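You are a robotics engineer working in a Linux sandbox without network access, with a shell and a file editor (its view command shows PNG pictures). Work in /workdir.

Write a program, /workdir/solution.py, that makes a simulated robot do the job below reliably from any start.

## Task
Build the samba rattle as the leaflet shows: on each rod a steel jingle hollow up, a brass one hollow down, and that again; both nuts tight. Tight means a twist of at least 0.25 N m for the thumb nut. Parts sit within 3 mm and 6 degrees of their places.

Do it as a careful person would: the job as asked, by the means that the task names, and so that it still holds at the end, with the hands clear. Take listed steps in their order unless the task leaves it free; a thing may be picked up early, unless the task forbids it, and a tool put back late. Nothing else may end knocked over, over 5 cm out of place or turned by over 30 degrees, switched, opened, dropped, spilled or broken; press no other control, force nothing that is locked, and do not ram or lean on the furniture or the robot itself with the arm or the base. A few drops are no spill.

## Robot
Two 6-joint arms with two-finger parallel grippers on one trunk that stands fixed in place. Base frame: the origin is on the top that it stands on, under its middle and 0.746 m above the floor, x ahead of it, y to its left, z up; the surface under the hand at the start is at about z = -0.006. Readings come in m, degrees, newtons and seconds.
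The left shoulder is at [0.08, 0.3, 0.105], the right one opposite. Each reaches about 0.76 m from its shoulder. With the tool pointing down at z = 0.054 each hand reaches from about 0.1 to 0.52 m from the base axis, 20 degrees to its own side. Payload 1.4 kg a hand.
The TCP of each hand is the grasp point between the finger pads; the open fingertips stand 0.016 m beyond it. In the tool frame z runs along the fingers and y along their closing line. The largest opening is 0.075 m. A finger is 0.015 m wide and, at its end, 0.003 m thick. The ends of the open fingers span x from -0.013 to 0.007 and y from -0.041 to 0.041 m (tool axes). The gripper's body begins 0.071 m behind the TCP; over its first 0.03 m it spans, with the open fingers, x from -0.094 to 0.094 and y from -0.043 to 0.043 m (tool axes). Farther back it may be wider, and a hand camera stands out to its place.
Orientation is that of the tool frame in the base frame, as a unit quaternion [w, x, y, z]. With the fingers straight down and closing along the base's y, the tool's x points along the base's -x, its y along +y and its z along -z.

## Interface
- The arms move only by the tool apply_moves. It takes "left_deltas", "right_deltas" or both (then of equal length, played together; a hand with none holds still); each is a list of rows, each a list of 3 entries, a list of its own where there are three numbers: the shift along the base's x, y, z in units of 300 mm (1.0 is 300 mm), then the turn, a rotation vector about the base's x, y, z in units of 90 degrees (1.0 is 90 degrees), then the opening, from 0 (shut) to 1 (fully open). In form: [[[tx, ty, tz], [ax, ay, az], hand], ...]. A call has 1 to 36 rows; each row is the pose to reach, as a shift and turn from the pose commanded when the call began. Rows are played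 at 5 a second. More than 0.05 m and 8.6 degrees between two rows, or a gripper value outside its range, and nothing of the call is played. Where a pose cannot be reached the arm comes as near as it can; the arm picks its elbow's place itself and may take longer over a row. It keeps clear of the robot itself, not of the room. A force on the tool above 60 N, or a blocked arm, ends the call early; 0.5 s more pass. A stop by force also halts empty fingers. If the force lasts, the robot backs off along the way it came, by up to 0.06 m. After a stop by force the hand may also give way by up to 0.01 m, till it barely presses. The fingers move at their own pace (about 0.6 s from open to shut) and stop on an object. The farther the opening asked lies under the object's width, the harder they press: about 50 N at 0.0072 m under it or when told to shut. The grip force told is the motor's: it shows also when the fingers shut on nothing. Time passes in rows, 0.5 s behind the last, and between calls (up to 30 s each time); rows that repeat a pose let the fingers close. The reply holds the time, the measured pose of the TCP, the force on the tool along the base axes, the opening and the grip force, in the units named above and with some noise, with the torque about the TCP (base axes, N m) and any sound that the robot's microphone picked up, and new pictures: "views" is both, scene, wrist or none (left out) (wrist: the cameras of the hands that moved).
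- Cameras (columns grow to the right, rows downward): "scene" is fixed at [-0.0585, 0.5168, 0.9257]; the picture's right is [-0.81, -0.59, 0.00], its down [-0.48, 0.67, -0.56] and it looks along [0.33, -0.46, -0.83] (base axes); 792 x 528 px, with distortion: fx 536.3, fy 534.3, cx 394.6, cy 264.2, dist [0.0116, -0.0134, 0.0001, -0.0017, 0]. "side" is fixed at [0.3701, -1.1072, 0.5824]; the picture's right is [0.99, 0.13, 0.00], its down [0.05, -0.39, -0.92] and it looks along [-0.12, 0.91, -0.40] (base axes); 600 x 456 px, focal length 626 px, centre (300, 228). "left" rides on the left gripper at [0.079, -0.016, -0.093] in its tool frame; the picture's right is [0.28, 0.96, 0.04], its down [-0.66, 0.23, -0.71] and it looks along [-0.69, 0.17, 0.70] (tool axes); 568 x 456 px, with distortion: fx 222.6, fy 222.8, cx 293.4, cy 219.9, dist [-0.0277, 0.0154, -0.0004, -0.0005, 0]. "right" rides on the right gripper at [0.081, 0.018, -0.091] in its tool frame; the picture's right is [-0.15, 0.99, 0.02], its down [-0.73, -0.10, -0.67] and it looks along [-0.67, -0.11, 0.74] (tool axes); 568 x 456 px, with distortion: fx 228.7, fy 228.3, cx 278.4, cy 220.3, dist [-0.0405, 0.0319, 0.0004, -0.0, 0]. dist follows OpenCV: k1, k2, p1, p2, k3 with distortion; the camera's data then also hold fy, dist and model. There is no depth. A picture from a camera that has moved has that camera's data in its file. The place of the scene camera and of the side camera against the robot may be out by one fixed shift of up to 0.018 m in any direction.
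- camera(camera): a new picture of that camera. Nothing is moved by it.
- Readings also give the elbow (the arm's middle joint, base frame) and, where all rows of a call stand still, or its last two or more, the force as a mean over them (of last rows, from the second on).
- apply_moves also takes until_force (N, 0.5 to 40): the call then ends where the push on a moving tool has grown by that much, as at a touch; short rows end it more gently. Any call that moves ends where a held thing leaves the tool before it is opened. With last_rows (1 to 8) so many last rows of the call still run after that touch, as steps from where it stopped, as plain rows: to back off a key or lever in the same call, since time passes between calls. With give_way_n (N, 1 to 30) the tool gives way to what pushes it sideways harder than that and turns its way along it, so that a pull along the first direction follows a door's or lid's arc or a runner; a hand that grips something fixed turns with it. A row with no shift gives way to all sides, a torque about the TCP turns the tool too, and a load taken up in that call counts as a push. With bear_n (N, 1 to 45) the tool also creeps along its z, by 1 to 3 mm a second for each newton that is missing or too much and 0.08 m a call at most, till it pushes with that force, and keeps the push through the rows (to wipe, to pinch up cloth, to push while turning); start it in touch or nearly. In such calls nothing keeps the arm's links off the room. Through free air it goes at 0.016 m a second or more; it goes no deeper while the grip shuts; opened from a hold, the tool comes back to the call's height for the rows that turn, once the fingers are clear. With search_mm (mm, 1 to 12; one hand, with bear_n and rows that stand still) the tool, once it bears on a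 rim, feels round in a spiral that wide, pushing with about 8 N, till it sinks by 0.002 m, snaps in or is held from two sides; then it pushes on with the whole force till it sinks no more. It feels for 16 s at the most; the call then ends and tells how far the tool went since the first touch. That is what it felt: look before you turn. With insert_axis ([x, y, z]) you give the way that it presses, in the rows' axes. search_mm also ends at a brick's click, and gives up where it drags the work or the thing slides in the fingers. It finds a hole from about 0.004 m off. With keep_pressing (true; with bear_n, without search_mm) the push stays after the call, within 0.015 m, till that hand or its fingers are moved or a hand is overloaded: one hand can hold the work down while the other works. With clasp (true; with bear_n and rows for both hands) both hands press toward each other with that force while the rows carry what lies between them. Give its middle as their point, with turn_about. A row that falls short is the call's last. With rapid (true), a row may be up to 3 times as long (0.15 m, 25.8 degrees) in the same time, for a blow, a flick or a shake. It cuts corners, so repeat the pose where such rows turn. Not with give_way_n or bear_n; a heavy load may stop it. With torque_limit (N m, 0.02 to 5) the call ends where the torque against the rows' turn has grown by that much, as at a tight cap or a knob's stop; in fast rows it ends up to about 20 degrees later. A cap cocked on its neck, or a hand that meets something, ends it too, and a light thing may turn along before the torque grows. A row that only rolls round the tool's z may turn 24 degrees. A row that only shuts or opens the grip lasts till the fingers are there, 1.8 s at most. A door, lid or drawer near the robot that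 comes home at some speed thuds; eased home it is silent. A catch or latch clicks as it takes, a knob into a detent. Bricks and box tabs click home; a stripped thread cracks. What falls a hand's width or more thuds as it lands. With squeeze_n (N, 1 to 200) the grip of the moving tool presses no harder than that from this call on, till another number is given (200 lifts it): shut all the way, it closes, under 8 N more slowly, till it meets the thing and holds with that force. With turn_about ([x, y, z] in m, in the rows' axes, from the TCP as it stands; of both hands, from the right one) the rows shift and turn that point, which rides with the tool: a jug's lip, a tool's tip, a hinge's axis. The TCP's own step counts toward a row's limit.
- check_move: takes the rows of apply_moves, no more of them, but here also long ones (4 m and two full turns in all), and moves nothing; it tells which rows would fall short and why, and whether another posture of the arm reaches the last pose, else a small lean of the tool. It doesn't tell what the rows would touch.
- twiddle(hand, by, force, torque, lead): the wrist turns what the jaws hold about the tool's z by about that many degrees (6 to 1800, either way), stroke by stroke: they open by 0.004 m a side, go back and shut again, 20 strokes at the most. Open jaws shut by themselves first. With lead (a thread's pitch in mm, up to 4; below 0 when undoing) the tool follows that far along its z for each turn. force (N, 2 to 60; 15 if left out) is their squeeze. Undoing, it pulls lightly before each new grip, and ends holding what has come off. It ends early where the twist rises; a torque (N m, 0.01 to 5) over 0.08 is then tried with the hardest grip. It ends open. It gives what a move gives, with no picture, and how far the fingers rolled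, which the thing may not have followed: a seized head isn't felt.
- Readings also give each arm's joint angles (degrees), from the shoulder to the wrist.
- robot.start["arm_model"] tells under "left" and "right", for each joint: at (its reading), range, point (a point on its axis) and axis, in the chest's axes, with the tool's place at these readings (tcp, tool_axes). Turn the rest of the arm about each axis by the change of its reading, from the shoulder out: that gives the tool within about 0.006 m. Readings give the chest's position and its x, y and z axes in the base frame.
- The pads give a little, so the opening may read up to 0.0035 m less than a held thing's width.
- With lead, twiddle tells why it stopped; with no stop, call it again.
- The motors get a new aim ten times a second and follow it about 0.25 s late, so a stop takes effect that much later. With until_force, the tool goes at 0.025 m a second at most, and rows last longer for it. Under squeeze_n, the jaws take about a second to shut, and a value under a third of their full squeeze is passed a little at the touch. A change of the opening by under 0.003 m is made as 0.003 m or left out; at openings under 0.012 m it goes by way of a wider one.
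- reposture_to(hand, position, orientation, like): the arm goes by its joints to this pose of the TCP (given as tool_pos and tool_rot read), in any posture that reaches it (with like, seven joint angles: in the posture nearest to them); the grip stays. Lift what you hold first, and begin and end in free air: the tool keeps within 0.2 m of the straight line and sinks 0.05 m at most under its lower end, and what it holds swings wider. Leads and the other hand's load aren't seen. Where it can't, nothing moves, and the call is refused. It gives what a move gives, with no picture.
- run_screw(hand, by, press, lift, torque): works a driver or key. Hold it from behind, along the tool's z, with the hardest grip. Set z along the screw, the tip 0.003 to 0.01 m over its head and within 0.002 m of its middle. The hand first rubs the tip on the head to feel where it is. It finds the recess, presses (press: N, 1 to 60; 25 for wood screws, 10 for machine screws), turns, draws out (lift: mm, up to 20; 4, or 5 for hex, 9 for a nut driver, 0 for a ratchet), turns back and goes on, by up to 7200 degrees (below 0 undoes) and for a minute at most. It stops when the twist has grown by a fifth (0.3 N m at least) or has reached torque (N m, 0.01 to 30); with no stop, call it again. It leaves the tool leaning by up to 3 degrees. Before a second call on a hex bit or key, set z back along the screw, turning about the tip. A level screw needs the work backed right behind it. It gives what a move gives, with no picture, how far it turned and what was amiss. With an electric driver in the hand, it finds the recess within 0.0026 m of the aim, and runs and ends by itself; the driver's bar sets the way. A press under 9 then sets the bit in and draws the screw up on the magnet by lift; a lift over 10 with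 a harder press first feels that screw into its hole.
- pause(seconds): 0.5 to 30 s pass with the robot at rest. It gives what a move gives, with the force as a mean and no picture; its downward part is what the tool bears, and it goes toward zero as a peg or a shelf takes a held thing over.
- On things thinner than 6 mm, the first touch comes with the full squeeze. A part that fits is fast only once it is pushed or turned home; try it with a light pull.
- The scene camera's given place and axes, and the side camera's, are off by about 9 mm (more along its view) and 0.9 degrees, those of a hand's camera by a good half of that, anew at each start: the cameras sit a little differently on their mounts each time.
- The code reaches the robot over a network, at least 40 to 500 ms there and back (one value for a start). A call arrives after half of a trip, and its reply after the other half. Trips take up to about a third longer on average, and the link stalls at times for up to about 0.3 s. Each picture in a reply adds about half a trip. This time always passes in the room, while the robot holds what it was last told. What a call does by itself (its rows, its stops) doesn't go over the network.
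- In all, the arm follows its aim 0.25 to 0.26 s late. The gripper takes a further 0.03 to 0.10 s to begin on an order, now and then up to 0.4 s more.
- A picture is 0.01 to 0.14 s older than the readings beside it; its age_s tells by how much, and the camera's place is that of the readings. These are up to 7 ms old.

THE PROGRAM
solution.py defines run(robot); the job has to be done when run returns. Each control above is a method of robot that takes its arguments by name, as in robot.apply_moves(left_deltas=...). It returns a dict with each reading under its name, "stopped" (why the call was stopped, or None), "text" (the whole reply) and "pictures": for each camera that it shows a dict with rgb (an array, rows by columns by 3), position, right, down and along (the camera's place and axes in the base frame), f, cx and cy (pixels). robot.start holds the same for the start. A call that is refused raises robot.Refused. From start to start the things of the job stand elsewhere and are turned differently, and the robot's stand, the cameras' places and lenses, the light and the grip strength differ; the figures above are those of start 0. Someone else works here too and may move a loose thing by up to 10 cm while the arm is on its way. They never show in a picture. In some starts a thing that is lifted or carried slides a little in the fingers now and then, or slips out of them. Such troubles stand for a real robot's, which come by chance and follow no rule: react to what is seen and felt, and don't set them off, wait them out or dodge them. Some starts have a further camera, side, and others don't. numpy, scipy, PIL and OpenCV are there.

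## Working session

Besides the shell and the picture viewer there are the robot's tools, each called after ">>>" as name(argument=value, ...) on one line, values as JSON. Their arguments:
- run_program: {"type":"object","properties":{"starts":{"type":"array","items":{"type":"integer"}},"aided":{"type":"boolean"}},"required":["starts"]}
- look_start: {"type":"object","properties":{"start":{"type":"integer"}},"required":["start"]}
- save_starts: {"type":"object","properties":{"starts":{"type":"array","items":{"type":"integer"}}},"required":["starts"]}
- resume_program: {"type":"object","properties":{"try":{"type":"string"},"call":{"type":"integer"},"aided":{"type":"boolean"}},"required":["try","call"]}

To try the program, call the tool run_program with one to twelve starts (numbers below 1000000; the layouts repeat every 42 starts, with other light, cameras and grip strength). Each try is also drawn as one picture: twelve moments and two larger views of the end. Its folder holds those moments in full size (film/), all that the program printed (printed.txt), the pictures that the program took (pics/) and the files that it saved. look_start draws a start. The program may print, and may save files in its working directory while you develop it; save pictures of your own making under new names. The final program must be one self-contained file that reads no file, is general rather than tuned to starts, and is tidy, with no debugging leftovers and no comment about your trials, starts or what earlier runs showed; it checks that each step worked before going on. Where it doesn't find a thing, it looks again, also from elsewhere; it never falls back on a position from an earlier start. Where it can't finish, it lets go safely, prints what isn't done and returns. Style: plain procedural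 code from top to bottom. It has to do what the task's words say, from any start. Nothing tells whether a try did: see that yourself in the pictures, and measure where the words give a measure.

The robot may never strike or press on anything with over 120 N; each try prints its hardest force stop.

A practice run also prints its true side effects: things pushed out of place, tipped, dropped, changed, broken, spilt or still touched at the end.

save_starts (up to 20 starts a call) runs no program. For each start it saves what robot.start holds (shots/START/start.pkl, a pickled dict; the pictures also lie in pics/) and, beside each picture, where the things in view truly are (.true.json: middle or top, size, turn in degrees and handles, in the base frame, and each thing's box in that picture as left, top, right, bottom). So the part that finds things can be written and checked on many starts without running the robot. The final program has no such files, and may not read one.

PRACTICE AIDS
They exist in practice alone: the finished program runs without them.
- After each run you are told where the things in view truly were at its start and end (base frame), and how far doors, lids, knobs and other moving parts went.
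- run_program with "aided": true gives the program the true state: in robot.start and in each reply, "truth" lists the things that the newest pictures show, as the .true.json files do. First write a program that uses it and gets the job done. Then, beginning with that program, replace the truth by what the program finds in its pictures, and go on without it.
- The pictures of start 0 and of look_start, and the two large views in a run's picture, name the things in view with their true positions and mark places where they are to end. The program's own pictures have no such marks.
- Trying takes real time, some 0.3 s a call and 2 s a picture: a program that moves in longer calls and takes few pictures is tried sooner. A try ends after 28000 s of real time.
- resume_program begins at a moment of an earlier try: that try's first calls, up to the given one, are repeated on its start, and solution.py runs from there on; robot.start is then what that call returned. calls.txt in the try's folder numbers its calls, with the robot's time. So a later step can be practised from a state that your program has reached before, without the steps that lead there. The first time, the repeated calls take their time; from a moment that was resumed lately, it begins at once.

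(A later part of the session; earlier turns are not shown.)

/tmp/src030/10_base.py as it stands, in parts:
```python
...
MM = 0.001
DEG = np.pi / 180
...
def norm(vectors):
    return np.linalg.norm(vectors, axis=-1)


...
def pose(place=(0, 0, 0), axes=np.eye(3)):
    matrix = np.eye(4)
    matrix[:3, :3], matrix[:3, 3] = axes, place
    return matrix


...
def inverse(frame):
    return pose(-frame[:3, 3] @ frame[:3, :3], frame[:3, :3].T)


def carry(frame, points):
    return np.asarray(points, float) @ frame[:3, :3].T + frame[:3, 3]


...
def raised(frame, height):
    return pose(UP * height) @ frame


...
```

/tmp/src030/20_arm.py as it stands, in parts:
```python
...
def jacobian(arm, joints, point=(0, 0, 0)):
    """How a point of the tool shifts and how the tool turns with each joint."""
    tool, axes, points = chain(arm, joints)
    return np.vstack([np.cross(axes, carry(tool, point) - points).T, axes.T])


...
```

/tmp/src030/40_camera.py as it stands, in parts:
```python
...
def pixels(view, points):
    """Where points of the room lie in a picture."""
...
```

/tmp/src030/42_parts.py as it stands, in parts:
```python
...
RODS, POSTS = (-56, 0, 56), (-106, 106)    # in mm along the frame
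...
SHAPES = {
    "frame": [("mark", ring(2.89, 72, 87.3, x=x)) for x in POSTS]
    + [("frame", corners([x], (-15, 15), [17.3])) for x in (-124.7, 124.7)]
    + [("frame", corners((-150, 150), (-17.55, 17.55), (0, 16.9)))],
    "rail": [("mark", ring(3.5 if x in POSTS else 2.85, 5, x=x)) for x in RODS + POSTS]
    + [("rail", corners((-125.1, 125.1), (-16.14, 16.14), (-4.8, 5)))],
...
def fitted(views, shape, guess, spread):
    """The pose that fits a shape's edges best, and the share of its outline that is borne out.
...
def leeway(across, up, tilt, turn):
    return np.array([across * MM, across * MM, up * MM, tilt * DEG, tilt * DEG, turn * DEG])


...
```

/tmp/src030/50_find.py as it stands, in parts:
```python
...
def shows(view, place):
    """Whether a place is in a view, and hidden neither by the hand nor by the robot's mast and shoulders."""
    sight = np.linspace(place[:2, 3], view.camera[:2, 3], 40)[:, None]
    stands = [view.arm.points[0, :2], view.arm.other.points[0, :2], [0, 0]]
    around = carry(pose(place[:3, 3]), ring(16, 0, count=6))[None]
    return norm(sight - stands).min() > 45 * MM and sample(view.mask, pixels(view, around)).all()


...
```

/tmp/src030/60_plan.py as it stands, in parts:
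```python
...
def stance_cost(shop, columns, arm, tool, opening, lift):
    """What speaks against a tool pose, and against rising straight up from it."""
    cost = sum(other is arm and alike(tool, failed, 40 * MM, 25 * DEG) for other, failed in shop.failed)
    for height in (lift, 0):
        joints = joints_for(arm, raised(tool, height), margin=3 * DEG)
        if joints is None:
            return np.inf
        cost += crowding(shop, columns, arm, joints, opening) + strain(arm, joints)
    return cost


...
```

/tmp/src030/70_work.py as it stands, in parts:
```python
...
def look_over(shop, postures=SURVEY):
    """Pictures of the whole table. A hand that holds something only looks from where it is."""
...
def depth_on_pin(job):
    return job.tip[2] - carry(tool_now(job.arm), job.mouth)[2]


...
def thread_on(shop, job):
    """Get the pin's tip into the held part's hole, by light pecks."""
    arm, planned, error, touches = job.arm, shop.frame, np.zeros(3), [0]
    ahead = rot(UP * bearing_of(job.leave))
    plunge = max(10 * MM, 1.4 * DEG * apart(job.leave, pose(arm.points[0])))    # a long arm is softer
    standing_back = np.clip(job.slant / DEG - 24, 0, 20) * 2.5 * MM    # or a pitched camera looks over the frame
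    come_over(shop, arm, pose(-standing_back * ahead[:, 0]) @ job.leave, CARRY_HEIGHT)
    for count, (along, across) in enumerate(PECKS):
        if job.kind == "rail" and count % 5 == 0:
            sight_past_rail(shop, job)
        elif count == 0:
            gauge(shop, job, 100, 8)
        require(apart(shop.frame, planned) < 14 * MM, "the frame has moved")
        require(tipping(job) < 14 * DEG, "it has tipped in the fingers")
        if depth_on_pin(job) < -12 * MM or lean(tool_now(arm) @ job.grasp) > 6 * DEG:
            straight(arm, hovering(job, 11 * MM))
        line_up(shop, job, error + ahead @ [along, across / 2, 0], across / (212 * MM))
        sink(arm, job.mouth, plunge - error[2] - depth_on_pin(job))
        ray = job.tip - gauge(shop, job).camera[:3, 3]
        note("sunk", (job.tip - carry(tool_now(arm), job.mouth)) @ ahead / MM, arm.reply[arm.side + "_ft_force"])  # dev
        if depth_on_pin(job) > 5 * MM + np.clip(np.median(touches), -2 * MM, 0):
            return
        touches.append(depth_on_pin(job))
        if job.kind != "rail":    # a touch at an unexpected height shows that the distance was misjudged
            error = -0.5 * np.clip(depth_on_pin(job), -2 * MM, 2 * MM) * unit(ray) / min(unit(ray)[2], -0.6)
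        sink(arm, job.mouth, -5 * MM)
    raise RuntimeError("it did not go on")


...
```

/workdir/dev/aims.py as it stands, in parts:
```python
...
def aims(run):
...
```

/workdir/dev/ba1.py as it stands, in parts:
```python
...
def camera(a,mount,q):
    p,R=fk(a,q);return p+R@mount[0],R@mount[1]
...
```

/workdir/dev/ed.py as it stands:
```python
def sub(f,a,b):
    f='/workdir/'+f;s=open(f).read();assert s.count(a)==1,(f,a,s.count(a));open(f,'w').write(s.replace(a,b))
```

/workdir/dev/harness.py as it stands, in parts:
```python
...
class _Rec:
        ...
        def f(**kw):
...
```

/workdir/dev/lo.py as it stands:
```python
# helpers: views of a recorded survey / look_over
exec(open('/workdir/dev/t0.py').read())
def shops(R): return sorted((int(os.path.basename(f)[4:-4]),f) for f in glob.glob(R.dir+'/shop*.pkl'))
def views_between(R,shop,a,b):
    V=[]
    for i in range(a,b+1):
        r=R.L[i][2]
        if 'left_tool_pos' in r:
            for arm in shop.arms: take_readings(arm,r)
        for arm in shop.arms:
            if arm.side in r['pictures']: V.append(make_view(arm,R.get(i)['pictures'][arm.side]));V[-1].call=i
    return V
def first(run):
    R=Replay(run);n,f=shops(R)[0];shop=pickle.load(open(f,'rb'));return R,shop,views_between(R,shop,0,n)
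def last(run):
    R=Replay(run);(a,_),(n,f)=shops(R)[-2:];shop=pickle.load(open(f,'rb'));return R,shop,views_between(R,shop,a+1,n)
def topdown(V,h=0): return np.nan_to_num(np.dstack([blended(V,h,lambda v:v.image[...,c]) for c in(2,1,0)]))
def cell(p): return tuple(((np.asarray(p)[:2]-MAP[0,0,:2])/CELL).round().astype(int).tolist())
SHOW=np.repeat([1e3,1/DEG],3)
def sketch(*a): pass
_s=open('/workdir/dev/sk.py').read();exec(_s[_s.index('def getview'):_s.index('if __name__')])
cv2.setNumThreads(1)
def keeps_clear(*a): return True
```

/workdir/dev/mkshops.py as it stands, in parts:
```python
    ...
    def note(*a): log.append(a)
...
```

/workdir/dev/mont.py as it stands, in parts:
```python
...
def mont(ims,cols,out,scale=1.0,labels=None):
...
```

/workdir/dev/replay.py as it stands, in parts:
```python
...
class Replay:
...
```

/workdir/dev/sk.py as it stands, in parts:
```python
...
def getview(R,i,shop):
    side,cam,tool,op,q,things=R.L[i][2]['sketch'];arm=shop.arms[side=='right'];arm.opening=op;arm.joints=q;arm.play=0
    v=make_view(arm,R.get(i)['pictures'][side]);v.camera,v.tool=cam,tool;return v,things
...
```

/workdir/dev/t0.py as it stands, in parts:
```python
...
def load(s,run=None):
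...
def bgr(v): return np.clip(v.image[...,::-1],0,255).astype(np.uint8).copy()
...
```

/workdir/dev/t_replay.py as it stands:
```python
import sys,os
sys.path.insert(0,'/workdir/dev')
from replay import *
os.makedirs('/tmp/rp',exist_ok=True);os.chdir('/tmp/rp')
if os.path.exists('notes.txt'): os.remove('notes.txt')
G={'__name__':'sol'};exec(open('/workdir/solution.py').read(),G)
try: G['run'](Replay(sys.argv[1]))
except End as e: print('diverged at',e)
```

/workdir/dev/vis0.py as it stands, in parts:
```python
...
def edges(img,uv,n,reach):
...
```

```bash
cd /workdir && cat > dev/t_stretch.py <<'E'
exec(open('/workdir/dev/aims.py').read().split("if __name__")[0])
rows=[]
for d in sorted(glob.glob('/workdir/runs/02[6-9]_start*')+glob.glob('/workdir/runs/03*')):
    run=os.path.basename(d)
    if not os.path.exists(d+'/log.pkl'): continue
    R,shop,out=aims(run)
    for i,s,n,q,j,r in out:
        if not (r['stopped'] or 'out of reach' in r['text']):
            arm=shop.arms[s=='right'];tau=jacobian(arm,j).T@np.r_[r[s+'_ft_force'],r[s+'_torque']]
            rows.append(np.r_[int(run[-3:]),i,s=='right',q,j,tau])
np.save('/tmp/stretch.npy',np.array(rows))
E
timeout 570 python3 dev/t_stretch.py; python3 - <<'E'
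import numpy as np
np.set_printoptions(precision=1,suppress=True,linewidth=200)
A=np.load('/tmp/stretch.npy');D=180/np.pi
q,j=[A[:,3+6*k:9+6*k]*D for k in range(2)];lag=q-j
for name,col,edges in(('roll',5,range(-120,121,20)),('elbow',2,(20,30,35,40,45,50,55,60,70,80,140))):
  for lo,hi in zip(edges,edges[1:]):
    m=(j[:,col]>lo)&(j[:,col]<=hi)&(q[:,3]>84.5)
    if m.any(): print(name,lo,hi,m.sum(),'max j4 %.1f'%j[m,3].max(),'lag p50/p90/max',np.percentile(lag[m,3],[50,90,100]))
E
```

```text
roll -120 -100 454 max j4 86.7 lag p50/p90/max [0.  0.5 2.4]
roll -100 -80 222 max j4 87.5 lag p50/p90/max [0.  0.5 2.4]
roll -80 -60 54 max j4 87.8 lag p50/p90/max [0.3 1.7 5.8]
roll -60 -40 276 max j4 86.9 lag p50/p90/max [0.4 1.1 5.1]
roll -40 -20 131 max j4 87.8 lag p50/p90/max [0.2 0.9 2.4]
roll -20 0 1091 max j4 88.3 lag p50/p90/max [0.2 0.8 5.2]
roll 0 20 1250 max j4 88.4 lag p50/p90/max [0.2 0.8 6.2]
roll 20 40 191 max j4 87.4 lag p50/p90/max [0.4 0.9 5.7]
roll 40 60 319 max j4 87.9 lag p50/p90/max [0.3 1.4 4.3]
roll 60 80 25 max j4 86.5 lag p50/p90/max [0.6 1.4 1.7]
roll 80 100 228 max j4 86.9 lag p50/p90/max [0.1 0.6 1.9]
roll 100 120 224 max j4 86.7 lag p50/p90/max [0.4 0.7 2. ]
elbow 20 30 21 max j4 88.3 lag p50/p90/max [0.2 4.2 5.2]
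elbow 30 35 23 max j4 86.0 lag p50/p90/max [1.2 4.2 4.3]
elbow 35 40 44 max j4 87.4 lag p50/p90/max [0.7 2.6 5.1]
elbow 40 45 103 max j4 88.4 lag p50/p90/max [0.2 1.5 5.3]
elbow 45 50 194 max j4 88.0 lag p50/p90/max [0.  0.9 3.8]
elbow 50 55 196 max j4 88.1 lag p50/p90/max [-0.   0.7  5.7]
elbow 55 60 122 max j4 87.5 lag p50/p90/max [0.3 0.9 4.1]
elbow 60 70 223 max j4 87.6 lag p50/p90/max [0.5 1.2 6.2]
elbow 70 80 195 max j4 87.3 lag p50/p90/max [0.4 0.8 1.6]
elbow 80 140 3344 max j4 87.9 lag p50/p90/max [0.2 0.7 2.4]
```

```bash
cd /workdir && python3 - <<'E'
import numpy as np
np.set_printoptions(precision=1,suppress=True,linewidth=200)
A=np.load('/tmp/stretch.npy');D=180/np.pi
q,j=[A[:,3+6*k:9+6*k]*D for k in range(2)];lag=q-j;tau=A[:,15:21]
m=np.flatnonzero((lag[:,3]>3)&(q[:,3]>82));last=None
for k in m:
    key=(A[k,0],A[k,1]//25)
    if key!=last: print(A[k,:3].astype(int),j[k],lag[k],'tau4 %.2f'%tau[k,3])
    last=key
print(len(m),len(A))
E
```

```text
[128  91   0] [47.8 33.9 53.8 82.7 90.3 -9.3] [ 0.1 -1.2  0.1  3.8  0.5  0.2] tau4 -0.48
[128 994   0] [ 21.   31.   59.5  82.1  96.1 -63.7] [ 0.   0.6 -0.4  4.1  0.8 -0.5] tau4 0.97
[ 128 1008    0] [ 21.2  28.3  64.2  82.8  97.1 -63.2] [ 0.3 -0.3 -1.6  5.8  0.5  0.2] tau4 -0.34
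[ 128 1157    1] [ 55.6  53.8  28.5  84.4  77.  -40.2] [-0.3  1.  -1.5  3.6 -0.1 -0.3] tau4 0.97
[ 128 1727    0] [51.2 42.7 43.9 81.4 90.6  8.4] [-0.   1.1 -0.9  5.3 -0.1  0.1] tau4 1.04
[146 218   1] [ 56.6  45.3  34.4  83.5  88.6 -11.9] [ 0.2  0.2 -1.8  3.3  0.1  0.2] tau4 -2.12
[149  89   0] [28.1 26.8 65.2 83.  89.8  3.9] [ 0.   0.9 -0.4  3.   0.  -0.2] tau4 0.79
[149 102   0] [-36.   34.6  52.8  82.1  91.2   2.3] [-0.1  1.  -0.5  5.1 -0.2 -0.1] tau4 0.62
[159 215   1] [ 55.1  48.1  42.7  80.3  90.2 -13.4] [ 0.2  1.1 -1.   4.1 -0.1  0.2] tau4 -0.08
[159 274   1] [44.8 42.1 57.2 80.5 87.7 26.4] [ 0.2  0.4 -0.9  3.7 -0.   0.2] tau4 0.21
[159 275   1] [44.9 36.  51.1 80.8 87.4 26.3] [ 0.1 -1.3  0.2  5.7 -0.4  0.1] tau4 -0.02
[159 509   1] [54.1 48.6 42.6 80.3 90.1  0.8] [ 0.1  0.7 -0.2  3.6 -0.1  0.1] tau4 0.17
[159 537   1] [53.9 42.5 39.8 80.5 90.2  0.8] [ 0.  -1.1 -0.2  4.5  0.1  0.2] tau4 -0.58
[159 971   1] [41.6 28.7 62.7 81.7 90.5 13.9] [ 0.1  1.5 -1.9  5.2 -0.2 -0. ] tau4 0.52
[ 159 1062    1] [ 41.5  53.1  39.4  80.1  95.1 -53.6] [ 0.1  1.3 -1.1  5.1 -0.2 -0.2] tau4 -0.34
[ 159 1082    1] [41.9 27.4 63.9 81.9 88.9 13.2] [-0.1 -0.6  0.2  3.2 -0.3  0.5] tau4 -0.54
[ 159 1102    1] [41.3 30.5 60.7 81.4 89.5 13. ] [ 0.1  1.1 -1.3  6.2 -0.2  0. ] tau4 0.68
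[132 349   1] [54.9 39.1 44.6 82.9 89.5 43. ] [ 0.3  0.7 -0.9  3.9 -0.2  0.2] tau4 1.65
[132 366   1] [54.7 39.5 44.9 82.9 89.5 43. ] [-0.2 -1.1  0.1  3.8 -0.6 -0.3] tau4 0.18
[132 602   1] [55.  38.  45.2 83.  89.7 42.7] [ 0.2  1.3 -1.6  3.8 -0.4  0.4] tau4 -0.14
[165 234   1] [52.9 49.  40.9 82.7 90.8 -8.3] [-0.1  0.9 -0.8  3.2 -0.1 -0.2] tau4 0.94
[165 335   1] [ 55.8  61.   20.2  81.9  87.8 -10.5] [ 0.4 -0.5  2.3  5.2 -0.3  0.7] tau4 0.04
[165 473   1] [52.8 50.9 38.6 82.5 90.6 -8.9] [ 0.   0.4  0.3  5.1 -0.2 -0.1] tau4 0.36
[ 167 1065    0] [-36.4  42.7  41.4  84.   91.4  -2.5] [ 0.3 -1.  -1.   3.6  0.6  0.1] tau4 0.15
[ 209 1663    0] [-8.8 61.3 29.7 83.3 91.  54.4] [ 0.1 -0.3  1.4  4.3  0.1  0.3] tau4 -0.99
36 45821
```

```bash
cd /workdir && python3 - <<'E'
exec(open('dev/ed.py').read())
sub('src/70_work.py','''    arm, planned, error, touches = job.arm, shop.frame, np.zeros(3), [0]
''','''    arm, planned, error, enough = job.arm, shop.frame, np.zeros(3), 5 * MM
''')
sub('src/70_work.py','''        if depth_on_pin(job) > 5 * MM + np.clip(np.median(touches), -2 * MM, 0):
            return
        touches.append(depth_on_pin(job))
''','''        if depth_on_pin(job) > enough:
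            return
        enough = np.clip(depth_on_pin(job) + 4.5 * MM, 3 * MM, enough)
''')
sub('src/60_plan.py','''raised(tool, height), margin=3 * DEG)''','''raised(tool, height), margin=3 * DEG + arm.errors[:6].clip(0))''')
E
ls dev | tr '\n' ' '; cat build.sh; grep -l "_STATE\|restore" dev/*; cat dev/m_flip.py
```

```text
aims.py ba1.pkl ba1.py ba2.pkl ba2.py bench.py cache calls.py costs.py drops.py drops_m.py e1.py e2.py e3.py ed.py feas.py find_eval.py finger.pkl fingerfit.py fingerfit2.py fl.py fr.py harness.py held_data.py held_eval.py held_eval2.py held_eval3.py ins.py jobs.py kin.py lag.py lib0.py lib1.py lo.py m_drop.py m_first.py m_flip.py m_fric.py m_nut0.py m_nut1.py m_nut2.py m_nut3.py m_nut4.py m_one.py m_probe.py m_survey.py mkposes.py mkshops.py mont.py n.sh part_eval.py pecks.py pecks2.py pics.py pk2.py pk3.py poses.pkl reg.py replay.py sk.py slips.py state.py t0.py t_backlash.py t_railslide.py t_replay.py t_stretch.py topdown.py truths.py tw.py vis0.py why.py #!/bin/bash
# ./build.sh final | ./build.sh [dev main files]
cd /workdir
if [ "$1" = final ]; then cat src/*.py | grep -v '# dev$' > solution.py; else cat src/*.py "$@" dev/harness.py > solution.py; fi
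python3 -c "import ast;ast.parse(open('/workdir/solution.py').read())"
dev/harness.py
dev/m_nut1.py
dev/m_nut2.py
dev/m_nut3.py
dev/m_nut4.py
dev/state.py


def in_turn(shop,kind):
    return sorted((p for p in shop.loose if p.kind==kind),key=lambda p:(on_peg(kind,p.place),-round(lean(p.place)),apart(p.place,pose([0.25,0,0]))))
def run(robot):
    shop=open_shop(robot);survey(shop);checkpoint(shop)
    if min(apart(p.place,pose(shop.arms[0].points[0])) for p in shop.loose if p.kind in('nut','rail'))<0.135:
        for kind,pins,seat in STEPS[4:]:
            pins=list(pins)
            while pins: pins.remove(add_part(shop,kind,pins,seat))
        return clear_away(shop)
    for kind in('steel','brass','nut'):
        part=in_turn(shop,kind)[0];part.place=part.place@pose(axes=rot([np.pi,0,0]))
        print('flip',kind,succeeds(kind,turn_over,shop,part));clear_away(shop)
        take_stock(shop,look_over(shop));checkpoint(shop)
        part=in_turn(shop,kind)[0];print((part.place[:3,3]/MM).round(),round(lean(part.place)/DEG))
        print(succeeds(kind,add_part,shop,kind,[106 if kind=='nut' else 0],{'steel':22.3,'brass':23.3,'nut':89.3}[kind]*MM))
    clear_away(shop)grep: dev/cache: Is a directory
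```

```bash
cd /workdir && grep -n "enough" src/70_work.py | head -4; cat > dev/t_tilt.py <<'E'
exec(open('/workdir/dev/lo.py').read())
low=[]
for d in sorted(glob.glob('/workdir/runs/'+sys.argv[1]+'*')):
    run=os.path.basename(d);R=Replay(run);shop=pickle.load(open(shops(R)[0][1],'rb'));T=[[],[],[]];best=None
    for i,(name,kw,r) in enumerate(R.L):
        sk=r.get('sketch')
        if not sk: continue
        fr=[(k,p) for k,p in sk[-1] if not isinstance(k,str)]
        if len(fr)!=1 or len(fr[0][0])<12: continue
        built,frame=fr[0];c=carry(inverse(frame),sk[1][:3,3])
        if len(built)>=15:
            el=np.arctan2(c[2]-0.03,abs(c[1]))
            if norm(c)<0.3 and (best is None or el<best[0]): best=el,i,frame
        elif norm(c)<0.3:
            v=getview(R,i,shop)[0]
            for k,x in enumerate(RODS):
                g=frame@pose([x*MM,0,34*MM])
                if shows(v,g):
                    p,s=fitted([v],SHAPES['brass'],g,leeway(1,1,15,0.5))
                    if s>0.7: T[k].append((inverse(frame)@p)[:2,2]/DEG)
    print(run[-3:],' '.join('%.1f(n%d)'%(norm(np.median(t,axis=0)),len(t)) if t else '-' for t in T),flush=True)
    if best:
        v=getview(R,best[1],shop)[0];u=pixels(v,carry(best[2],[[0,0,0.04]]))[0].astype(int)
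        im=cv2.getRectSubPix((255*(bgr(v)/255)**0.7).astype(np.uint8),(250,130),tuple(map(float,u)));low.append((best[0],im[::-1,::-1],run[-3:]+' '+str(best[1])))
low.sort(key=lambda t:t[0]);mont([t[1] for t in low[:4]],2,'/tmp/a.png',2.8,[t[2] for t in low[:4]])
E
timeout 560 python3 dev/t_tilt.py 030
```

```text
198:    arm, planned, error, enough = job.arm, shop.frame, np.zeros(3), 5 * MM
216:        if depth_on_pin(job) > enough:
218:        enough = np.clip(depth_on_pin(job) + 4.5 * MM, 3 * MM, enough)
133 - - 2.4(n9)
134 - - 1.6(n1)
140 0.8(n2) 2.4(n2) 1.1(n1)
151 1.6(n3) 1.4(n4) 3.2(n3)
180 1.0(n2) - -
183 1.9(n1) - -
190 6.3(n1) - -
197 - - -
198 1.4(n1) - -
209 5.9(n2) 2.0(n1) 0.9(n5)
```

View /tmp/a.png

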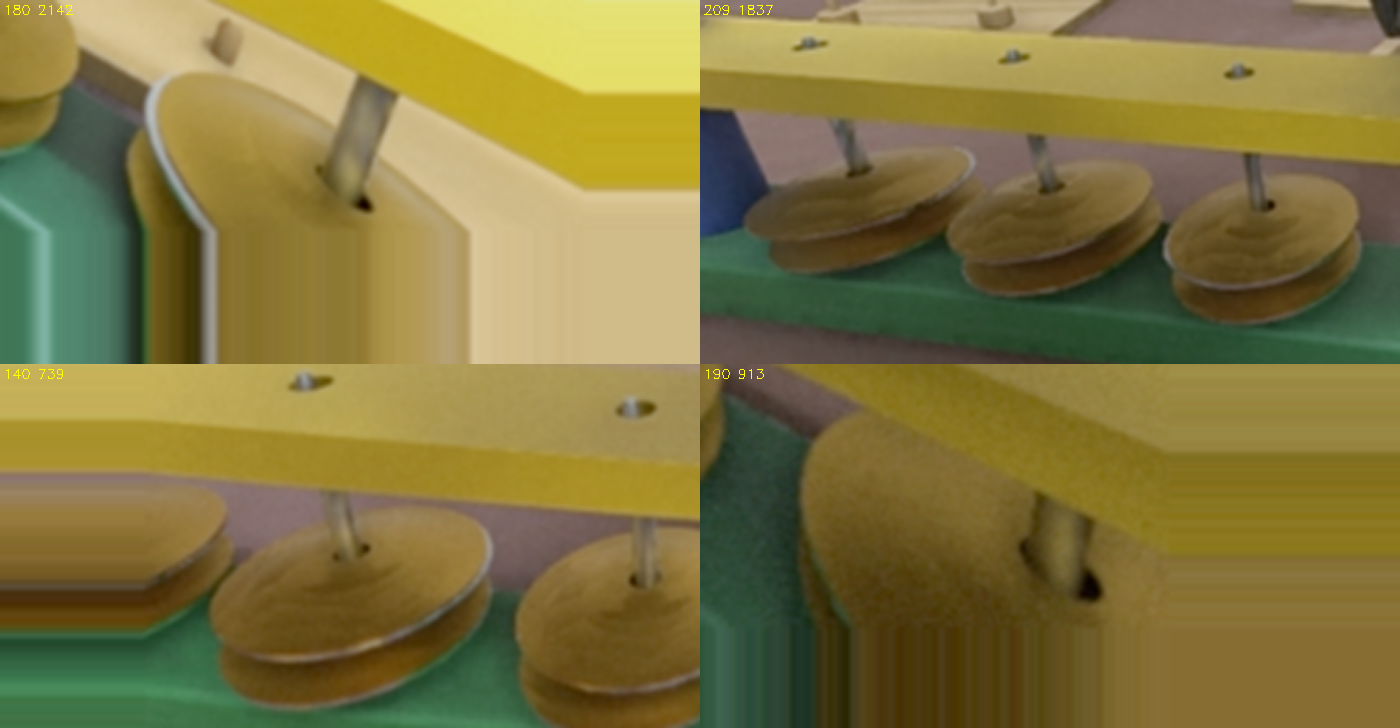

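```bash
cd /workdir && python3 - <<'E'
import json,glob
seen=set()
for f in sorted(glob.glob('shots/22/pics/*.true.json')+glob.glob('shots/22/*.true.json')):
    t=json.load(open(f))
    things=t if isinstance(t,list) else [v for v in t.values() if isinstance(v,list)][0]
    for x in things:
        s=json.dumps(x)
        key=(x.get('name'),str(x.get('size')))
        if ('sleeve' in s or 'jingle' in s) and key not in seen: seen.add(key);print(s[:260])
E
```

```text
{"name": "steel jingle", "centre": [0.173, 0.305, 0.018], "size": [0.044, 0.042, 0.005], "yaw": -76.0, "tilt": 0, "foot_top_z": [0.015, 0.02]}
{"name": "brass jingle", "centre": [0.265, -0.288, 0.016], "size": [0.044, 0.042, 0.005], "yaw": -102.0, "tilt": 0, "foot_top_z": [0.014, 0.019]}
{"name": "spacer sleeve", "centre": [0.372, 0.157, 0.018], "size": [0.018, 0.018, 0.045], "yaw": 5.0, "tilt": 0, "foot_top_z": [-0.005, 0.04], "box": [25, 100, 93, 146]}
```

```bash
cd /workdir && cat > dev/m_check.py <<'E'


_open,_job=open_shop,run
def open_shop(robot):
    global _SHOP
    _SHOP=_open(robot);return _SHOP
def run(robot):
    _job(robot);note('END')
    robot.camera(camera='scene');look_over(_SHOP)
E
./build.sh dev/m_check.py && cp -r src /tmp/src031 && timeout 500 python3 dev/t_replay.py 030_start183
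```

```text
The rattle is built and both nuts are tight.
cpu 108
diverged at 1333
```

>>> run_program(starts=[170,177,181,188,192,195,199,200,201,205], aided=true)

```text
start 170: the program ran to its end; ended at 2287 s after 1945 calls; force stops 0; side effects: none; picture: runs/031_start170/film.png
truly, at the start (base frame, m): rattle frame middle [0.333, 0.086, 0.044], turned -83.0 degrees; steel jingle middle [0.219, 0.421, 0.022], turned 88.0 degrees; steel jingle middle [0.294, 0.442, 0.022], turned 106.0 degrees; steel jingle middle [0.368, 0.463, 0.022], turned 109.0 degrees; steel jingle middle [0.241, 0.344, 0.022], turned -83.0 degrees; steel jingle middle [0.317, 0.364, 0.022], turned -86.0 degrees; steel jingle middle [0.391, 0.386, 0.022], turned -73.0 degrees; brass jingle middle [0.18, -0.227, 0.02], turned 100.0 degrees; brass jingle middle [0.255, -0.208, 0.02], turned -83.0 degrees; brass jingle middle [0.331, -0.189, 0.02], turned -79.0 degrees; brass jingle middle [0.199, -0.305, 0.02], turned 99.0 degrees; brass jingle middle [0.275, -0.286, 0.02], turned 91.0 degrees; brass jingle middle [0.35, -0.266, 0.02], turned 122.0 degrees; top rail middle [0.275, 0.081, 0.019], turned 89.0 degrees; spacer sleeve middle [0.453, 0.218, 0.022], turned 139.0 degrees; spacer sleeve middle [0.447, -0.115, 0.022], turned 114.0 degrees
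truly, at the end (base frame, m): rattle frame middle [0.329, 0.094, 0.044], turned -86.0 degrees; steel jingle middle [0.325, 0.15, 0.02], turned 32.0 degrees; steel jingle middle [0.329, 0.094, 0.02], turned 17.0 degrees; steel jingle middle [0.333, 0.038, 0.02], turned 29.0 degrees; steel jingle middle [0.333, 0.038, 0.03], turned -174.0 degrees; steel jingle middle [0.325, 0.15, 0.03], turned -124.0 degrees; steel jingle middle [0.33, 0.094, 0.03], turned -131.0 degrees; brass jingle middle [0.333, 0.038, 0.035], turned 146.0 degrees; brass jingle middle [0.33, 0.093, 0.035], turned -58.0 degrees; brass jingle middle [0.326, 0.15, 0.035], turned -48.0 degrees; brass jingle middle [0.329, 0.094, 0.025], turned -163.0 degrees; brass jingle middle [0.332, 0.038, 0.025], turned 119.0 degrees; brass jingle middle [0.325, 0.149, 0.025], turned 166.0 degrees; top rail middle [0.328, 0.094, 0.068], turned 94.0 degrees; spacer sleeve middle [0.322, 0.199, 0.04], turned -124.0 degrees; spacer sleeve middle [0.335, -0.012, 0.04], turned 113.0 degrees
nut: the hand did not get there
The rattle is built and both nuts are tight.
cpu 143

start 177: the program ran to its end; ended at 1910 s after 1476 calls; force stops 0; side effects: none; picture: runs/031_start177/film.png
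truly, at the start (base frame, m): rattle frame middle [0.354, -0.003, 0.041], turned -84.0 degrees; steel jingle middle [0.221, 0.304, 0.019], turned 82.0 degrees; steel jingle middle [0.3, 0.312, 0.019], turned 80.0 degrees; steel jingle middle [0.376, 0.318, 0.019], turned -82.0 degrees; steel jingle middle [0.228, 0.225, 0.019], turned -88.0 degrees; steel jingle middle [0.306, 0.232, 0.019], turned 90.0 degrees; steel jingle middle [0.383, 0.239, 0.019], turned 82.0 degrees; brass jingle middle [0.191, -0.421, 0.017], turned -30.0 degrees; brass jingle middle [0.237, -0.359, 0.017], turned 146.0 degrees; brass jingle middle [0.283, -0.296, 0.017], turned -37.0 degrees; brass jingle middle [0.255, -0.469, 0.017], turned -25.0 degrees; brass jingle middle [0.301, -0.405, 0.017], turned -19.0 degrees; brass jingle middle [0.349, -0.343, 0.017], turned 137.0 degrees; top rail middle [0.268, -0.084, 0.015], turned -78.0 degrees; spacer sleeve middle [0.193, 0.077, 0.019], turned -159.0 degrees; spacer sleeve middle [0.489, -0.107, 0.027], turned 178.0 degrees
truly, at the end (base frame, m): rattle frame middle [0.349, 0.0, 0.041], turned -87.0 degrees; steel jingle middle [0.346, 0.057, 0.017], turned 36.0 degrees; steel jingle middle [0.352, -0.056, 0.017], turned 23.0 degrees; steel jingle middle [0.349, 0.0, 0.017], turned -135.0 degrees; steel jingle middle [0.346, 0.056, 0.027], turned -78.0 degrees; steel jingle middle [0.352, -0.056, 0.027], turned 52.0 degrees; steel jingle middle [0.349, 0.001, 0.027], turned 28.0 degrees; brass jingle middle [0.352, -0.056, 0.022], turned 58.0 degrees; brass jingle middle [0.349, 0.0, 0.032], turned -138.0 degrees; brass jingle middle [0.346, 0.056, 0.032], turned 41.0 degrees; brass jingle middle [0.349, 0.0, 0.022], turned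 74.0 degrees; brass jingle middle [0.346, 0.056, 0.022], turned 68.0 degrees; brass jingle middle [0.352, -0.056, 0.032], turned -178.0 degrees; top rail middle [0.349, -0.001, 0.064], turned -87.0 degrees; spacer sleeve middle [0.355, -0.106, 0.037], turned 143.0 degrees; spacer sleeve middle [0.342, 0.106, 0.037], turned -141.0 degrees
The rattle is built and both nuts are tight.
cpu 115

start 181: the program ran to its end; ended at 4223 s after 2873 calls; force stops 0; side effects: none; picture: runs/031_start181/film.png
truly, at the start (base frame, m): rattle frame middle [0.306, -0.127, 0.038], turned -91.0 degrees; steel jingle middle [0.152, 0.187, 0.016], turned 81.0 degrees; steel jingle middle [0.229, 0.188, 0.016], turned 99.0 degrees; steel jingle middle [0.307, 0.191, 0.016], turned 85.0 degrees; steel jingle middle [0.153, 0.108, 0.016], turned 82.0 degrees; steel jingle middle [0.232, 0.108, 0.016], turned 112.0 degrees; steel jingle middle [0.309, 0.112, 0.016], turned -96.0 degrees; brass jingle middle [0.206, -0.413, 0.014], turned 71.0 degrees; brass jingle middle [0.275, -0.452, 0.014], turned 92.0 degrees; brass jingle middle [0.342, -0.491, 0.014], turned 71.0 degrees; brass jingle middle [0.166, -0.482, 0.014], turned 60.0 degrees; brass jingle middle [0.234, -0.52, 0.014], turned 48.0 degrees; brass jingle middle [0.302, -0.56, 0.014], turned -115.0 degrees; top rail middle [0.209, -0.145, 0.012], turned 101.0 degrees; spacer sleeve middle [0.523, 0.048, 0.016], turned 96.0 degrees; spacer sleeve middle [0.405, -0.208, 0.024], turned -23.0 degrees
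truly, at the end (base frame, m): rattle frame middle [0.302, -0.117, 0.038], turned -89.0 degrees; steel jingle middle [0.302, -0.116, 0.014], turned 24.0 degrees; steel jingle middle [0.302, -0.06, 0.014], turned 88.0 degrees; steel jingle middle [0.303, -0.172, 0.014], turned 24.0 degrees; steel jingle middle [0.303, -0.172, 0.024], turned 31.0 degrees; steel jingle middle [0.301, -0.06, 0.024], turned 107.0 degrees; brass jingle middle [0.302, -0.116, 0.029], turned 160.0 degrees; brass jingle middle [0.303, -0.172, 0.029], turned 155.0 degrees; brass jingle middle [0.302, -0.06, 0.029], turned -175.0 degrees; brass jingle middle [0.301, -0.06, 0.019], turned -160.0 degrees; brass jingle middle [0.303, -0.172, 0.019], turned 128.0 degrees; brass jingle middle [0.302, -0.116, 0.019], turned -47.0 degrees; top rail middle [0.301, -0.116, 0.061], turned 91.0 degrees; spacer sleeve middle [0.3, -0.01, 0.034], turned 102.0 degrees; spacer sleeve middle [0.303, -0.222, 0.034], turned -26.0 degrees; thumb nut middle [0.303, -0.223, 0.074], turned 97.0 degrees
steel: the hand does not get over the pin
steel: the frame is not where it was
steel: it was put back
steel: it is not on the frame
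steel: the hand does not get over the pin
steel: the hand does not get over the pin
steel: the hand does not get over the pin
steel: it was put back
steel: it is not on the frame
steel: the hand does not get over the pin
steel: the hand does not get over the pin
steel: the hand does not get over the pin
steel: it was put back
steel: it is not on the frame
rail: it catches on the posts
rail: it catches on the posts
The rattle is built and both nuts are tight.
cpu 265

start 188: the program ran to its end; ended at 1858 s after 1464 calls; force stops 0; side effects: none; picture: runs/031_start188/film.png
truly, at the start (base frame, m): rattle frame middle [0.326, 0.07, 0.04], turned -81.0 degrees; steel jingle middle [0.24, 0.407, 0.018], turned 91.0 degrees; steel jingle middle [0.319, 0.411, 0.018], turned 98.0 degrees; steel jingle middle [0.396, 0.414, 0.018], turned 110.0 degrees; steel jingle middle [0.244, 0.328, 0.018], turned 76.0 degrees; steel jingle middle [0.322, 0.331, 0.018], turned -106.0 degrees; steel jingle middle [0.4, 0.334, 0.018], turned 89.0 degrees; brass jingle middle [0.193, -0.251, 0.016], turned 115.0 degrees; brass jingle middle [0.271, -0.237, 0.016], turned 109.0 degrees; brass jingle middle [0.346, -0.221, 0.016], turned 116.0 degrees; brass jingle middle [0.209, -0.33, 0.016], turned -75.0 degrees; brass jingle middle [0.285, -0.315, 0.016], turned -79.0 degrees; brass jingle middle [0.362, -0.3, 0.016], turned -74.0 degrees; top rail middle [0.238, -0.023, 0.014], turned -82.0 degrees; spacer sleeve middle [0.427, 0.255, 0.018], turned 36.0 degrees; spacer sleeve middle [0.234, 0.175, 0.018], turned -14.0 degrees
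truly, at the end (base frame, m): rattle frame middle [0.317, 0.071, 0.04], turned -81.0 degrees; steel jingle middle [0.317, 0.071, 0.016], turned 4.0 degrees; steel jingle middle [0.309, 0.127, 0.016], turned 56.0 degrees; steel jingle middle [0.326, 0.016, 0.016], turned 30.0 degrees; steel jingle middle [0.308, 0.126, 0.026], turned 48.0 degrees; steel jingle middle [0.325, 0.015, 0.026], turned -174.0 degrees; steel jingle middle [0.317, 0.071, 0.026], turned 27.0 degrees; brass jingle middle [0.326, 0.016, 0.031], turned 160.0 degrees; brass jingle middle [0.309, 0.126, 0.031], turned 151.0 degrees; brass jingle middle [0.317, 0.071, 0.031], turned 158.0 degrees; brass jingle middle [0.325, 0.016, 0.021], turned 1.0 degrees; brass jingle middle [0.308, 0.126, 0.021], turned -15.0 degrees; brass jingle middle [0.316, 0.071, 0.021], turned -3.0 degrees; top rail middle [0.316, 0.071, 0.063], turned -81.0 degrees; spacer sleeve middle [0.333, -0.034, 0.036], turned -7.0 degrees; spacer sleeve middle [0.301, 0.176, 0.036], turned 16.0 degrees
The rattle is built and both nuts are tight.
cpu 114

start 192: the program ran to its end; ended at 2669 s after 1969 calls; force stops 0; side effects: none; picture: runs/031_start192/film.png
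truly, at the start (base frame, m): rattle frame middle [0.319, 0.087, 0.042], turned -92.0 degrees; steel jingle middle [0.278, 0.484, 0.02], turned -102.0 degrees; steel jingle middle [0.351, 0.457, 0.02], turned -120.0 degrees; steel jingle middle [0.424, 0.431, 0.02], turned 78.0 degrees; steel jingle middle [0.251, 0.408, 0.02], turned -128.0 degrees; steel jingle middle [0.323, 0.382, 0.02], turned 78.0 degrees; steel jingle middle [0.397, 0.356, 0.02], turned 51.0 degrees; brass jingle middle [0.209, -0.196, 0.018], turned -104.0 degrees; brass jingle middle [0.285, -0.202, 0.018], turned -80.0 degrees; brass jingle middle [0.363, -0.208, 0.018], turned 68.0 degrees; brass jingle middle [0.202, -0.276, 0.018], turned -79.0 degrees; brass jingle middle [0.279, -0.282, 0.018], turned -124.0 degrees; brass jingle middle [0.356, -0.288, 0.018], turned 112.0 degrees; top rail middle [0.246, 0.047, 0.016], turned 93.0 degrees; spacer sleeve middle [0.62, 0.256, 0.02], turned -3.0 degrees; spacer sleeve middle [0.02, -0.077, 0.02], turned 46.0 degrees
truly, at the end (base frame, m): rattle frame middle [0.312, 0.082, 0.042], turned -95.0 degrees; steel jingle middle [0.311, 0.083, 0.018], turned -169.0 degrees; steel jingle middle [0.307, 0.027, 0.018], turned 148.0 degrees; steel jingle middle [0.317, 0.138, 0.018], turned 39.0 degrees; steel jingle middle [0.313, 0.082, 0.028], turned 170.0 degrees; steel jingle middle [0.307, 0.027, 0.028], turned -8.0 degrees; steel jingle middle [0.318, 0.138, 0.028], turned 25.0 degrees; brass jingle middle [0.308, 0.026, 0.033], turned -121.0 degrees; brass jingle middle [0.317, 0.138, 0.033], turned -63.0 degrees; brass jingle middle [0.313, 0.082, 0.033], turned 105.0 degrees; brass jingle middle [0.307, 0.026, 0.023], turned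 -39.0 degrees; brass jingle middle [0.318, 0.137, 0.023], turned -73.0 degrees; brass jingle middle [0.313, 0.082, 0.023], turned 163.0 degrees; top rail middle [0.312, 0.081, 0.065], turned 85.0 degrees; spacer sleeve middle [0.321, 0.187, 0.038], turned 116.0 degrees; thumb nut middle [0.303, -0.024, 0.078], turned -31.0 degrees
The rattle is built and both nuts are tight.
cpu 122

start 195: the program ran to its end; ended at 1729 s after 1159 calls; force stops 0; side effects: none; picture: runs/031_start195/film.png
truly, at the start (base frame, m): rattle frame middle [0.318, 0.183, 0.036], turned -95.0 degrees; steel jingle middle [0.257, 0.556, 0.014], turned 90.0 degrees; steel jingle middle [0.334, 0.538, 0.014], turned 92.0 degrees; steel jingle middle [0.411, 0.52, 0.014], turned 70.0 degrees; steel jingle middle [0.239, 0.478, 0.014], turned 90.0 degrees; steel jingle middle [0.315, 0.459, 0.014], turned -96.0 degrees; steel jingle middle [0.39, 0.442, 0.014], turned 65.0 degrees; brass jingle middle [0.278, -0.156, 0.012], turned 97.0 degrees; brass jingle middle [0.348, -0.123, 0.012], turned 103.0 degrees; brass jingle middle [0.419, -0.091, 0.012], turned 114.0 degrees; brass jingle middle [0.31, -0.228, 0.012], turned -77.0 degrees; brass jingle middle [0.383, -0.197, 0.012], turned -62.0 degrees; brass jingle middle [0.452, -0.163, 0.012], turned -62.0 degrees; top rail middle [0.189, 0.257, 0.011], turned 72.0 degrees; spacer sleeve middle [0.282, 0.331, 0.014], turned 137.0 degrees; spacer sleeve middle [0.389, 0.329, 0.014], turned -76.0 degrees
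truly, at the end (base frame, m): rattle frame middle [0.311, 0.187, 0.036], turned -94.0 degrees; steel jingle middle [0.317, 0.243, 0.012], turned 8.0 degrees; steel jingle middle [0.308, 0.132, 0.012], turned -13.0 degrees; steel jingle middle [0.312, 0.187, 0.012], turned 13.0 degrees; steel jingle middle [0.312, 0.187, 0.022], turned 23.0 degrees; steel jingle middle [0.316, 0.242, 0.022], turned -156.0 degrees; steel jingle middle [0.307, 0.13, 0.022], turned -23.0 degrees; brass jingle middle [0.307, 0.131, 0.027], turned 119.0 degrees; brass jingle middle [0.311, 0.187, 0.027], turned 119.0 degrees; brass jingle middle [0.317, 0.242, 0.027], turned -167.0 degrees; brass jingle middle [0.316, 0.242, 0.017], turned 33.0 degrees; brass jingle middle [0.308, 0.131, 0.017], turned -35.0 degrees; brass jingle middle [0.312, 0.186, 0.017], turned -17.0 degrees; top rail middle [0.311, 0.187, 0.06], turned 86.0 degrees; spacer sleeve middle [0.32, 0.292, 0.032], turned 106.0 degrees; spacer sleeve middle [0.303, 0.081, 0.032], turned -133.0 degrees
The rattle is built and both nuts are tight.
cpu 133

start 199: the program ran to its end; ended at 1967 s after 1443 calls; force stops 0; side effects: none; picture: runs/031_start199/film.png
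truly, at the start (base frame, m): rattle frame middle [0.346, 0.093, 0.039], turned -98.0 degrees; steel jingle middle [0.293, 0.482, 0.017], turned 92.0 degrees; steel jingle middle [0.369, 0.468, 0.017], turned -81.0 degrees; steel jingle middle [0.446, 0.455, 0.017], turned 78.0 degrees; steel jingle middle [0.278, 0.403, 0.017], turned -96.0 degrees; steel jingle middle [0.355, 0.39, 0.017], turned 50.0 degrees; steel jingle middle [0.433, 0.376, 0.017], turned -94.0 degrees; brass jingle middle [0.332, -0.211, 0.016], turned 69.0 degrees; brass jingle middle [0.41, -0.217, 0.016], turned 80.0 degrees; brass jingle middle [0.489, -0.223, 0.016], turned -89.0 degrees; brass jingle middle [0.326, -0.292, 0.016], turned 106.0 degrees; brass jingle middle [0.405, -0.296, 0.016], turned -67.0 degrees; brass jingle middle [0.483, -0.303, 0.016], turned 97.0 degrees; top rail middle [0.249, 0.16, 0.014], turned 82.0 degrees; spacer sleeve middle [0.445, 0.165, 0.025], turned 161.0 degrees; spacer sleeve middle [0.242, -0.112, 0.017], turned 165.0 degrees
truly, at the end (base frame, m): rattle frame middle [0.34, 0.093, 0.039], turned -99.0 degrees; steel jingle middle [0.349, 0.149, 0.015], turned 26.0 degrees; steel jingle middle [0.34, 0.094, 0.015], turned -132.0 degrees; steel jingle middle [0.332, 0.038, 0.015], turned -19.0 degrees; steel jingle middle [0.349, 0.149, 0.025], turned -154.0 degrees; steel jingle middle [0.34, 0.093, 0.025], turned 10.0 degrees; steel jingle middle [0.332, 0.038, 0.025], turned 164.0 degrees; brass jingle middle [0.331, 0.037, 0.03], turned 70.0 degrees; brass jingle middle [0.349, 0.147, 0.03], turned 120.0 degrees; brass jingle middle [0.34, 0.093, 0.03], turned -47.0 degrees; brass jingle middle [0.34, 0.093, 0.02], turned 160.0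 degrees; brass jingle middle [0.349, 0.148, 0.02], turned -10.0 degrees; brass jingle middle [0.332, 0.037, 0.02], turned 110.0 degrees; top rail middle [0.34, 0.094, 0.063], turned 81.0 degrees; spacer sleeve middle [0.356, 0.198, 0.035], turned -168.0 degrees; spacer sleeve middle [0.324, -0.011, 0.035], turned -180.0 degrees
The rattle is built and both nuts are tight.
cpu 130

start 200: the program ran to its end; ended at 1955 s after 1282 calls; force stops 0; side effects: none; picture: runs/031_start200/film.png
truly, at the start (base frame, m): rattle frame middle [0.301, 0.09, 0.04], turned -89.0 degrees; steel jingle middle [0.247, 0.402, 0.018], turned -64.0 degrees; steel jingle middle [0.307, 0.452, 0.018], turned -68.0 degrees; steel jingle middle [0.368, 0.501, 0.018], turned -28.0 degrees; steel jingle middle [0.297, 0.34, 0.018], turned 131.0 degrees; steel jingle middle [0.358, 0.389, 0.018], turned -59.0 degrees; steel jingle middle [0.419, 0.438, 0.018], turned -40.0 degrees; brass jingle middle [0.264, -0.164, 0.016], turned 90.0 degrees; brass jingle middle [0.34, -0.178, 0.016], turned 73.0 degrees; brass jingle middle [0.417, -0.193, 0.016], turned -99.0 degrees; brass jingle middle [0.249, -0.242, 0.016], turned 95.0 degrees; brass jingle middle [0.325, -0.257, 0.016], turned -86.0 degrees; brass jingle middle [0.402, -0.272, 0.016], turned -115.0 degrees; top rail middle [0.177, 0.141, 0.014], turned 92.0 degrees; spacer sleeve middle [0.24, 0.24, 0.018], turned 12.0 degrees; spacer sleeve middle [0.319, -0.409, 0.018], turned -79.0 degrees
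truly, at the end (base frame, m): rattle frame middle [0.291, 0.08, 0.04], turned -86.0 degrees; steel jingle middle [0.288, 0.136, 0.026], turned -106.0 degrees; steel jingle middle [0.295, 0.025, 0.016], turned -159.0 degrees; steel jingle middle [0.291, 0.081, 0.016], turned -115.0 degrees; steel jingle middle [0.292, 0.081, 0.026], turned 68.0 degrees; steel jingle middle [0.296, 0.025, 0.026], turned -134.0 degrees; steel jingle middle [0.287, 0.137, 0.016], turned -84.0 degrees; brass jingle middle [0.296, 0.024, 0.031], turned 98.0 degrees; brass jingle middle [0.287, 0.136, 0.031], turned 114.0 degrees; brass jingle middle [0.292, 0.08, 0.031], turned -53.0 degrees; brass jingle middle [0.296, 0.025, 0.021], turned 105.0 degrees; brass jingle middle [0.288, 0.136, 0.021], turned -30.0 degrees; brass jingle middle [0.292, 0.081, 0.021], turned -57.0 degrees; top rail middle [0.291, 0.08, 0.063], turned 95.0 degrees; spacer sleeve middle [0.283, 0.187, 0.035], turned 62.0 degrees; spacer sleeve middle [0.3, -0.025, 0.035], turned -37.0 degrees
The rattle is built and both nuts are tight.
cpu 116

start 201: the program ran to its end; ended at 2488 s after 1815 calls; force stops 0; side effects: none; picture: runs/031_start201/film.png
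truly, at the start (base frame, m): rattle frame middle [0.332, 0.035, 0.044], turned -91.0 degrees; steel jingle middle [0.263, 0.442, 0.022], turned 73.0 degrees; steel jingle middle [0.34, 0.43, 0.022], turned -105.0 degrees; steel jingle middle [0.417, 0.418, 0.022], turned -93.0 degrees; steel jingle middle [0.249, 0.364, 0.022], turned -82.0 degrees; steel jingle middle [0.327, 0.352, 0.022], turned 85.0 degrees; steel jingle middle [0.403, 0.339, 0.022], turned -110.0 degrees; brass jingle middle [0.217, -0.285, 0.02], turned 91.0 degrees; brass jingle middle [0.287, -0.253, 0.02], turned 123.0 degrees; brass jingle middle [0.357, -0.219, 0.02], turned 95.0 degrees; brass jingle middle [0.25, -0.357, 0.02], turned 108.0 degrees; brass jingle middle [0.32, -0.324, 0.02], turned 132.0 degrees; brass jingle middle [0.392, -0.292, 0.02], turned 125.0 degrees; top rail middle [0.247, 0.085, 0.018], turned 86.0 degrees; spacer sleeve middle [0.145, 0.076, 0.022], turned -48.0 degrees; spacer sleeve middle [0.375, -0.053, 0.022], turned 8.0 degrees
truly, at the end (base frame, m): rattle frame middle [0.321, 0.031, 0.044], turned -92.0 degrees; steel jingle middle [0.321, 0.032, 0.02], turned -23.0 degrees; steel jingle middle [0.323, 0.087, 0.02], turned -155.0 degrees; steel jingle middle [0.319, -0.024, 0.02], turned -176.0 degrees; steel jingle middle [0.321, 0.03, 0.03], turned -163.0 degrees; steel jingle middle [0.322, 0.087, 0.03], turned 49.0 degrees; steel jingle middle [0.318, -0.025, 0.03], turned 176.0 degrees; brass jingle middle [0.319, -0.026, 0.025], turned 128.0 degrees; brass jingle middle [0.321, 0.031, 0.035], turned 158.0 degrees; brass jingle middle [0.319, -0.026, 0.035], turned 107.0 degrees; brass jingle middle [0.321, 0.03, 0.025], turned -172.0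 degrees; brass jingle middle [0.322, 0.087, 0.035], turned -64.0 degrees; brass jingle middle [0.323, 0.086, 0.025], turned -168.0 degrees; top rail middle [0.321, 0.03, 0.067], turned 88.0 degrees; spacer sleeve middle [0.325, 0.137, 0.04], turned 5.0 degrees; spacer sleeve middle [0.317, -0.075, 0.04], turned -2.0 degrees
brass: it slipped out of the fingers
brass: it has to be found again
brass: it is not on the frame
brass: the hand did not get there
brass: the fingers closed on nothing
brass: the hand did not get there
The rattle is built and both nuts are tight.
cpu 268

start 205: the program ran to its end; ended at 1933 s after 1228 calls; force stops 0; side effects: none; picture: runs/031_start205/film.png
truly, at the start (base frame, m): rattle frame middle [0.337, 0.063, 0.037], turned -99.0 degrees; steel jingle middle [0.357, 0.485, 0.015], turned 25.0 degrees; steel jingle middle [0.419, 0.437, 0.015], turned -111.0 degrees; steel jingle middle [0.481, 0.391, 0.015], turned 60.0 degrees; steel jingle middle [0.309, 0.42, 0.015], turned -143.0 degrees; steel jingle middle [0.371, 0.373, 0.015], turned -145.0 degrees; steel jingle middle [0.433, 0.326, 0.015], turned 41.0 degrees; brass jingle middle [0.22, -0.19, 0.014], turned -84.0 degrees; brass jingle middle [0.298, -0.191, 0.014], turned 77.0 degrees; brass jingle middle [0.376, -0.192, 0.014], turned -104.0 degrees; brass jingle middle [0.219, -0.27, 0.014], turned 107.0 degrees; brass jingle middle [0.297, -0.271, 0.014], turned -100.0 degrees; brass jingle middle [0.375, -0.272, 0.014], turned 70.0 degrees; top rail middle [0.223, 0.067, 0.012], turned 77.0 degrees; spacer sleeve middle [0.363, -0.119, 0.015], turned -142.0 degrees; spacer sleeve middle [0.416, -0.123, 0.015], turned -146.0 degrees
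truly, at the end (base frame, m): rattle frame middle [0.335, 0.064, 0.037], turned -101.0 degrees; steel jingle middle [0.346, 0.12, 0.013], turned -41.0 degrees; steel jingle middle [0.325, 0.01, 0.013], turned 148.0 degrees; steel jingle middle [0.324, 0.01, 0.023], turned -25.0 degrees; steel jingle middle [0.336, 0.064, 0.013], turned 163.0 degrees; steel jingle middle [0.335, 0.065, 0.023], turned 174.0 degrees; steel jingle middle [0.345, 0.119, 0.023], turned 2.0 degrees; brass jingle middle [0.324, 0.009, 0.028], turned -102.0 degrees; brass jingle middle [0.346, 0.119, 0.028], turned 96.0 degrees; brass jingle middle [0.334, 0.064, 0.028], turned -71.0 degrees; brass jingle middle [0.324, 0.009, 0.018], turned 145.0 degrees; brass jingle middle [0.346, 0.119, 0.018], turned -55.0 degrees; brass jingle middle [0.334, 0.065, 0.018], turned 120.0 degrees; top rail middle [0.336, 0.064, 0.061], turned 79.0 degrees; spacer sleeve middle [0.315, -0.039, 0.033], turned -145.0 degrees; spacer sleeve middle [0.356, 0.169, 0.033], turned -106.0 degrees
The rattle is built and both nuts are tight.
cpu 120
```

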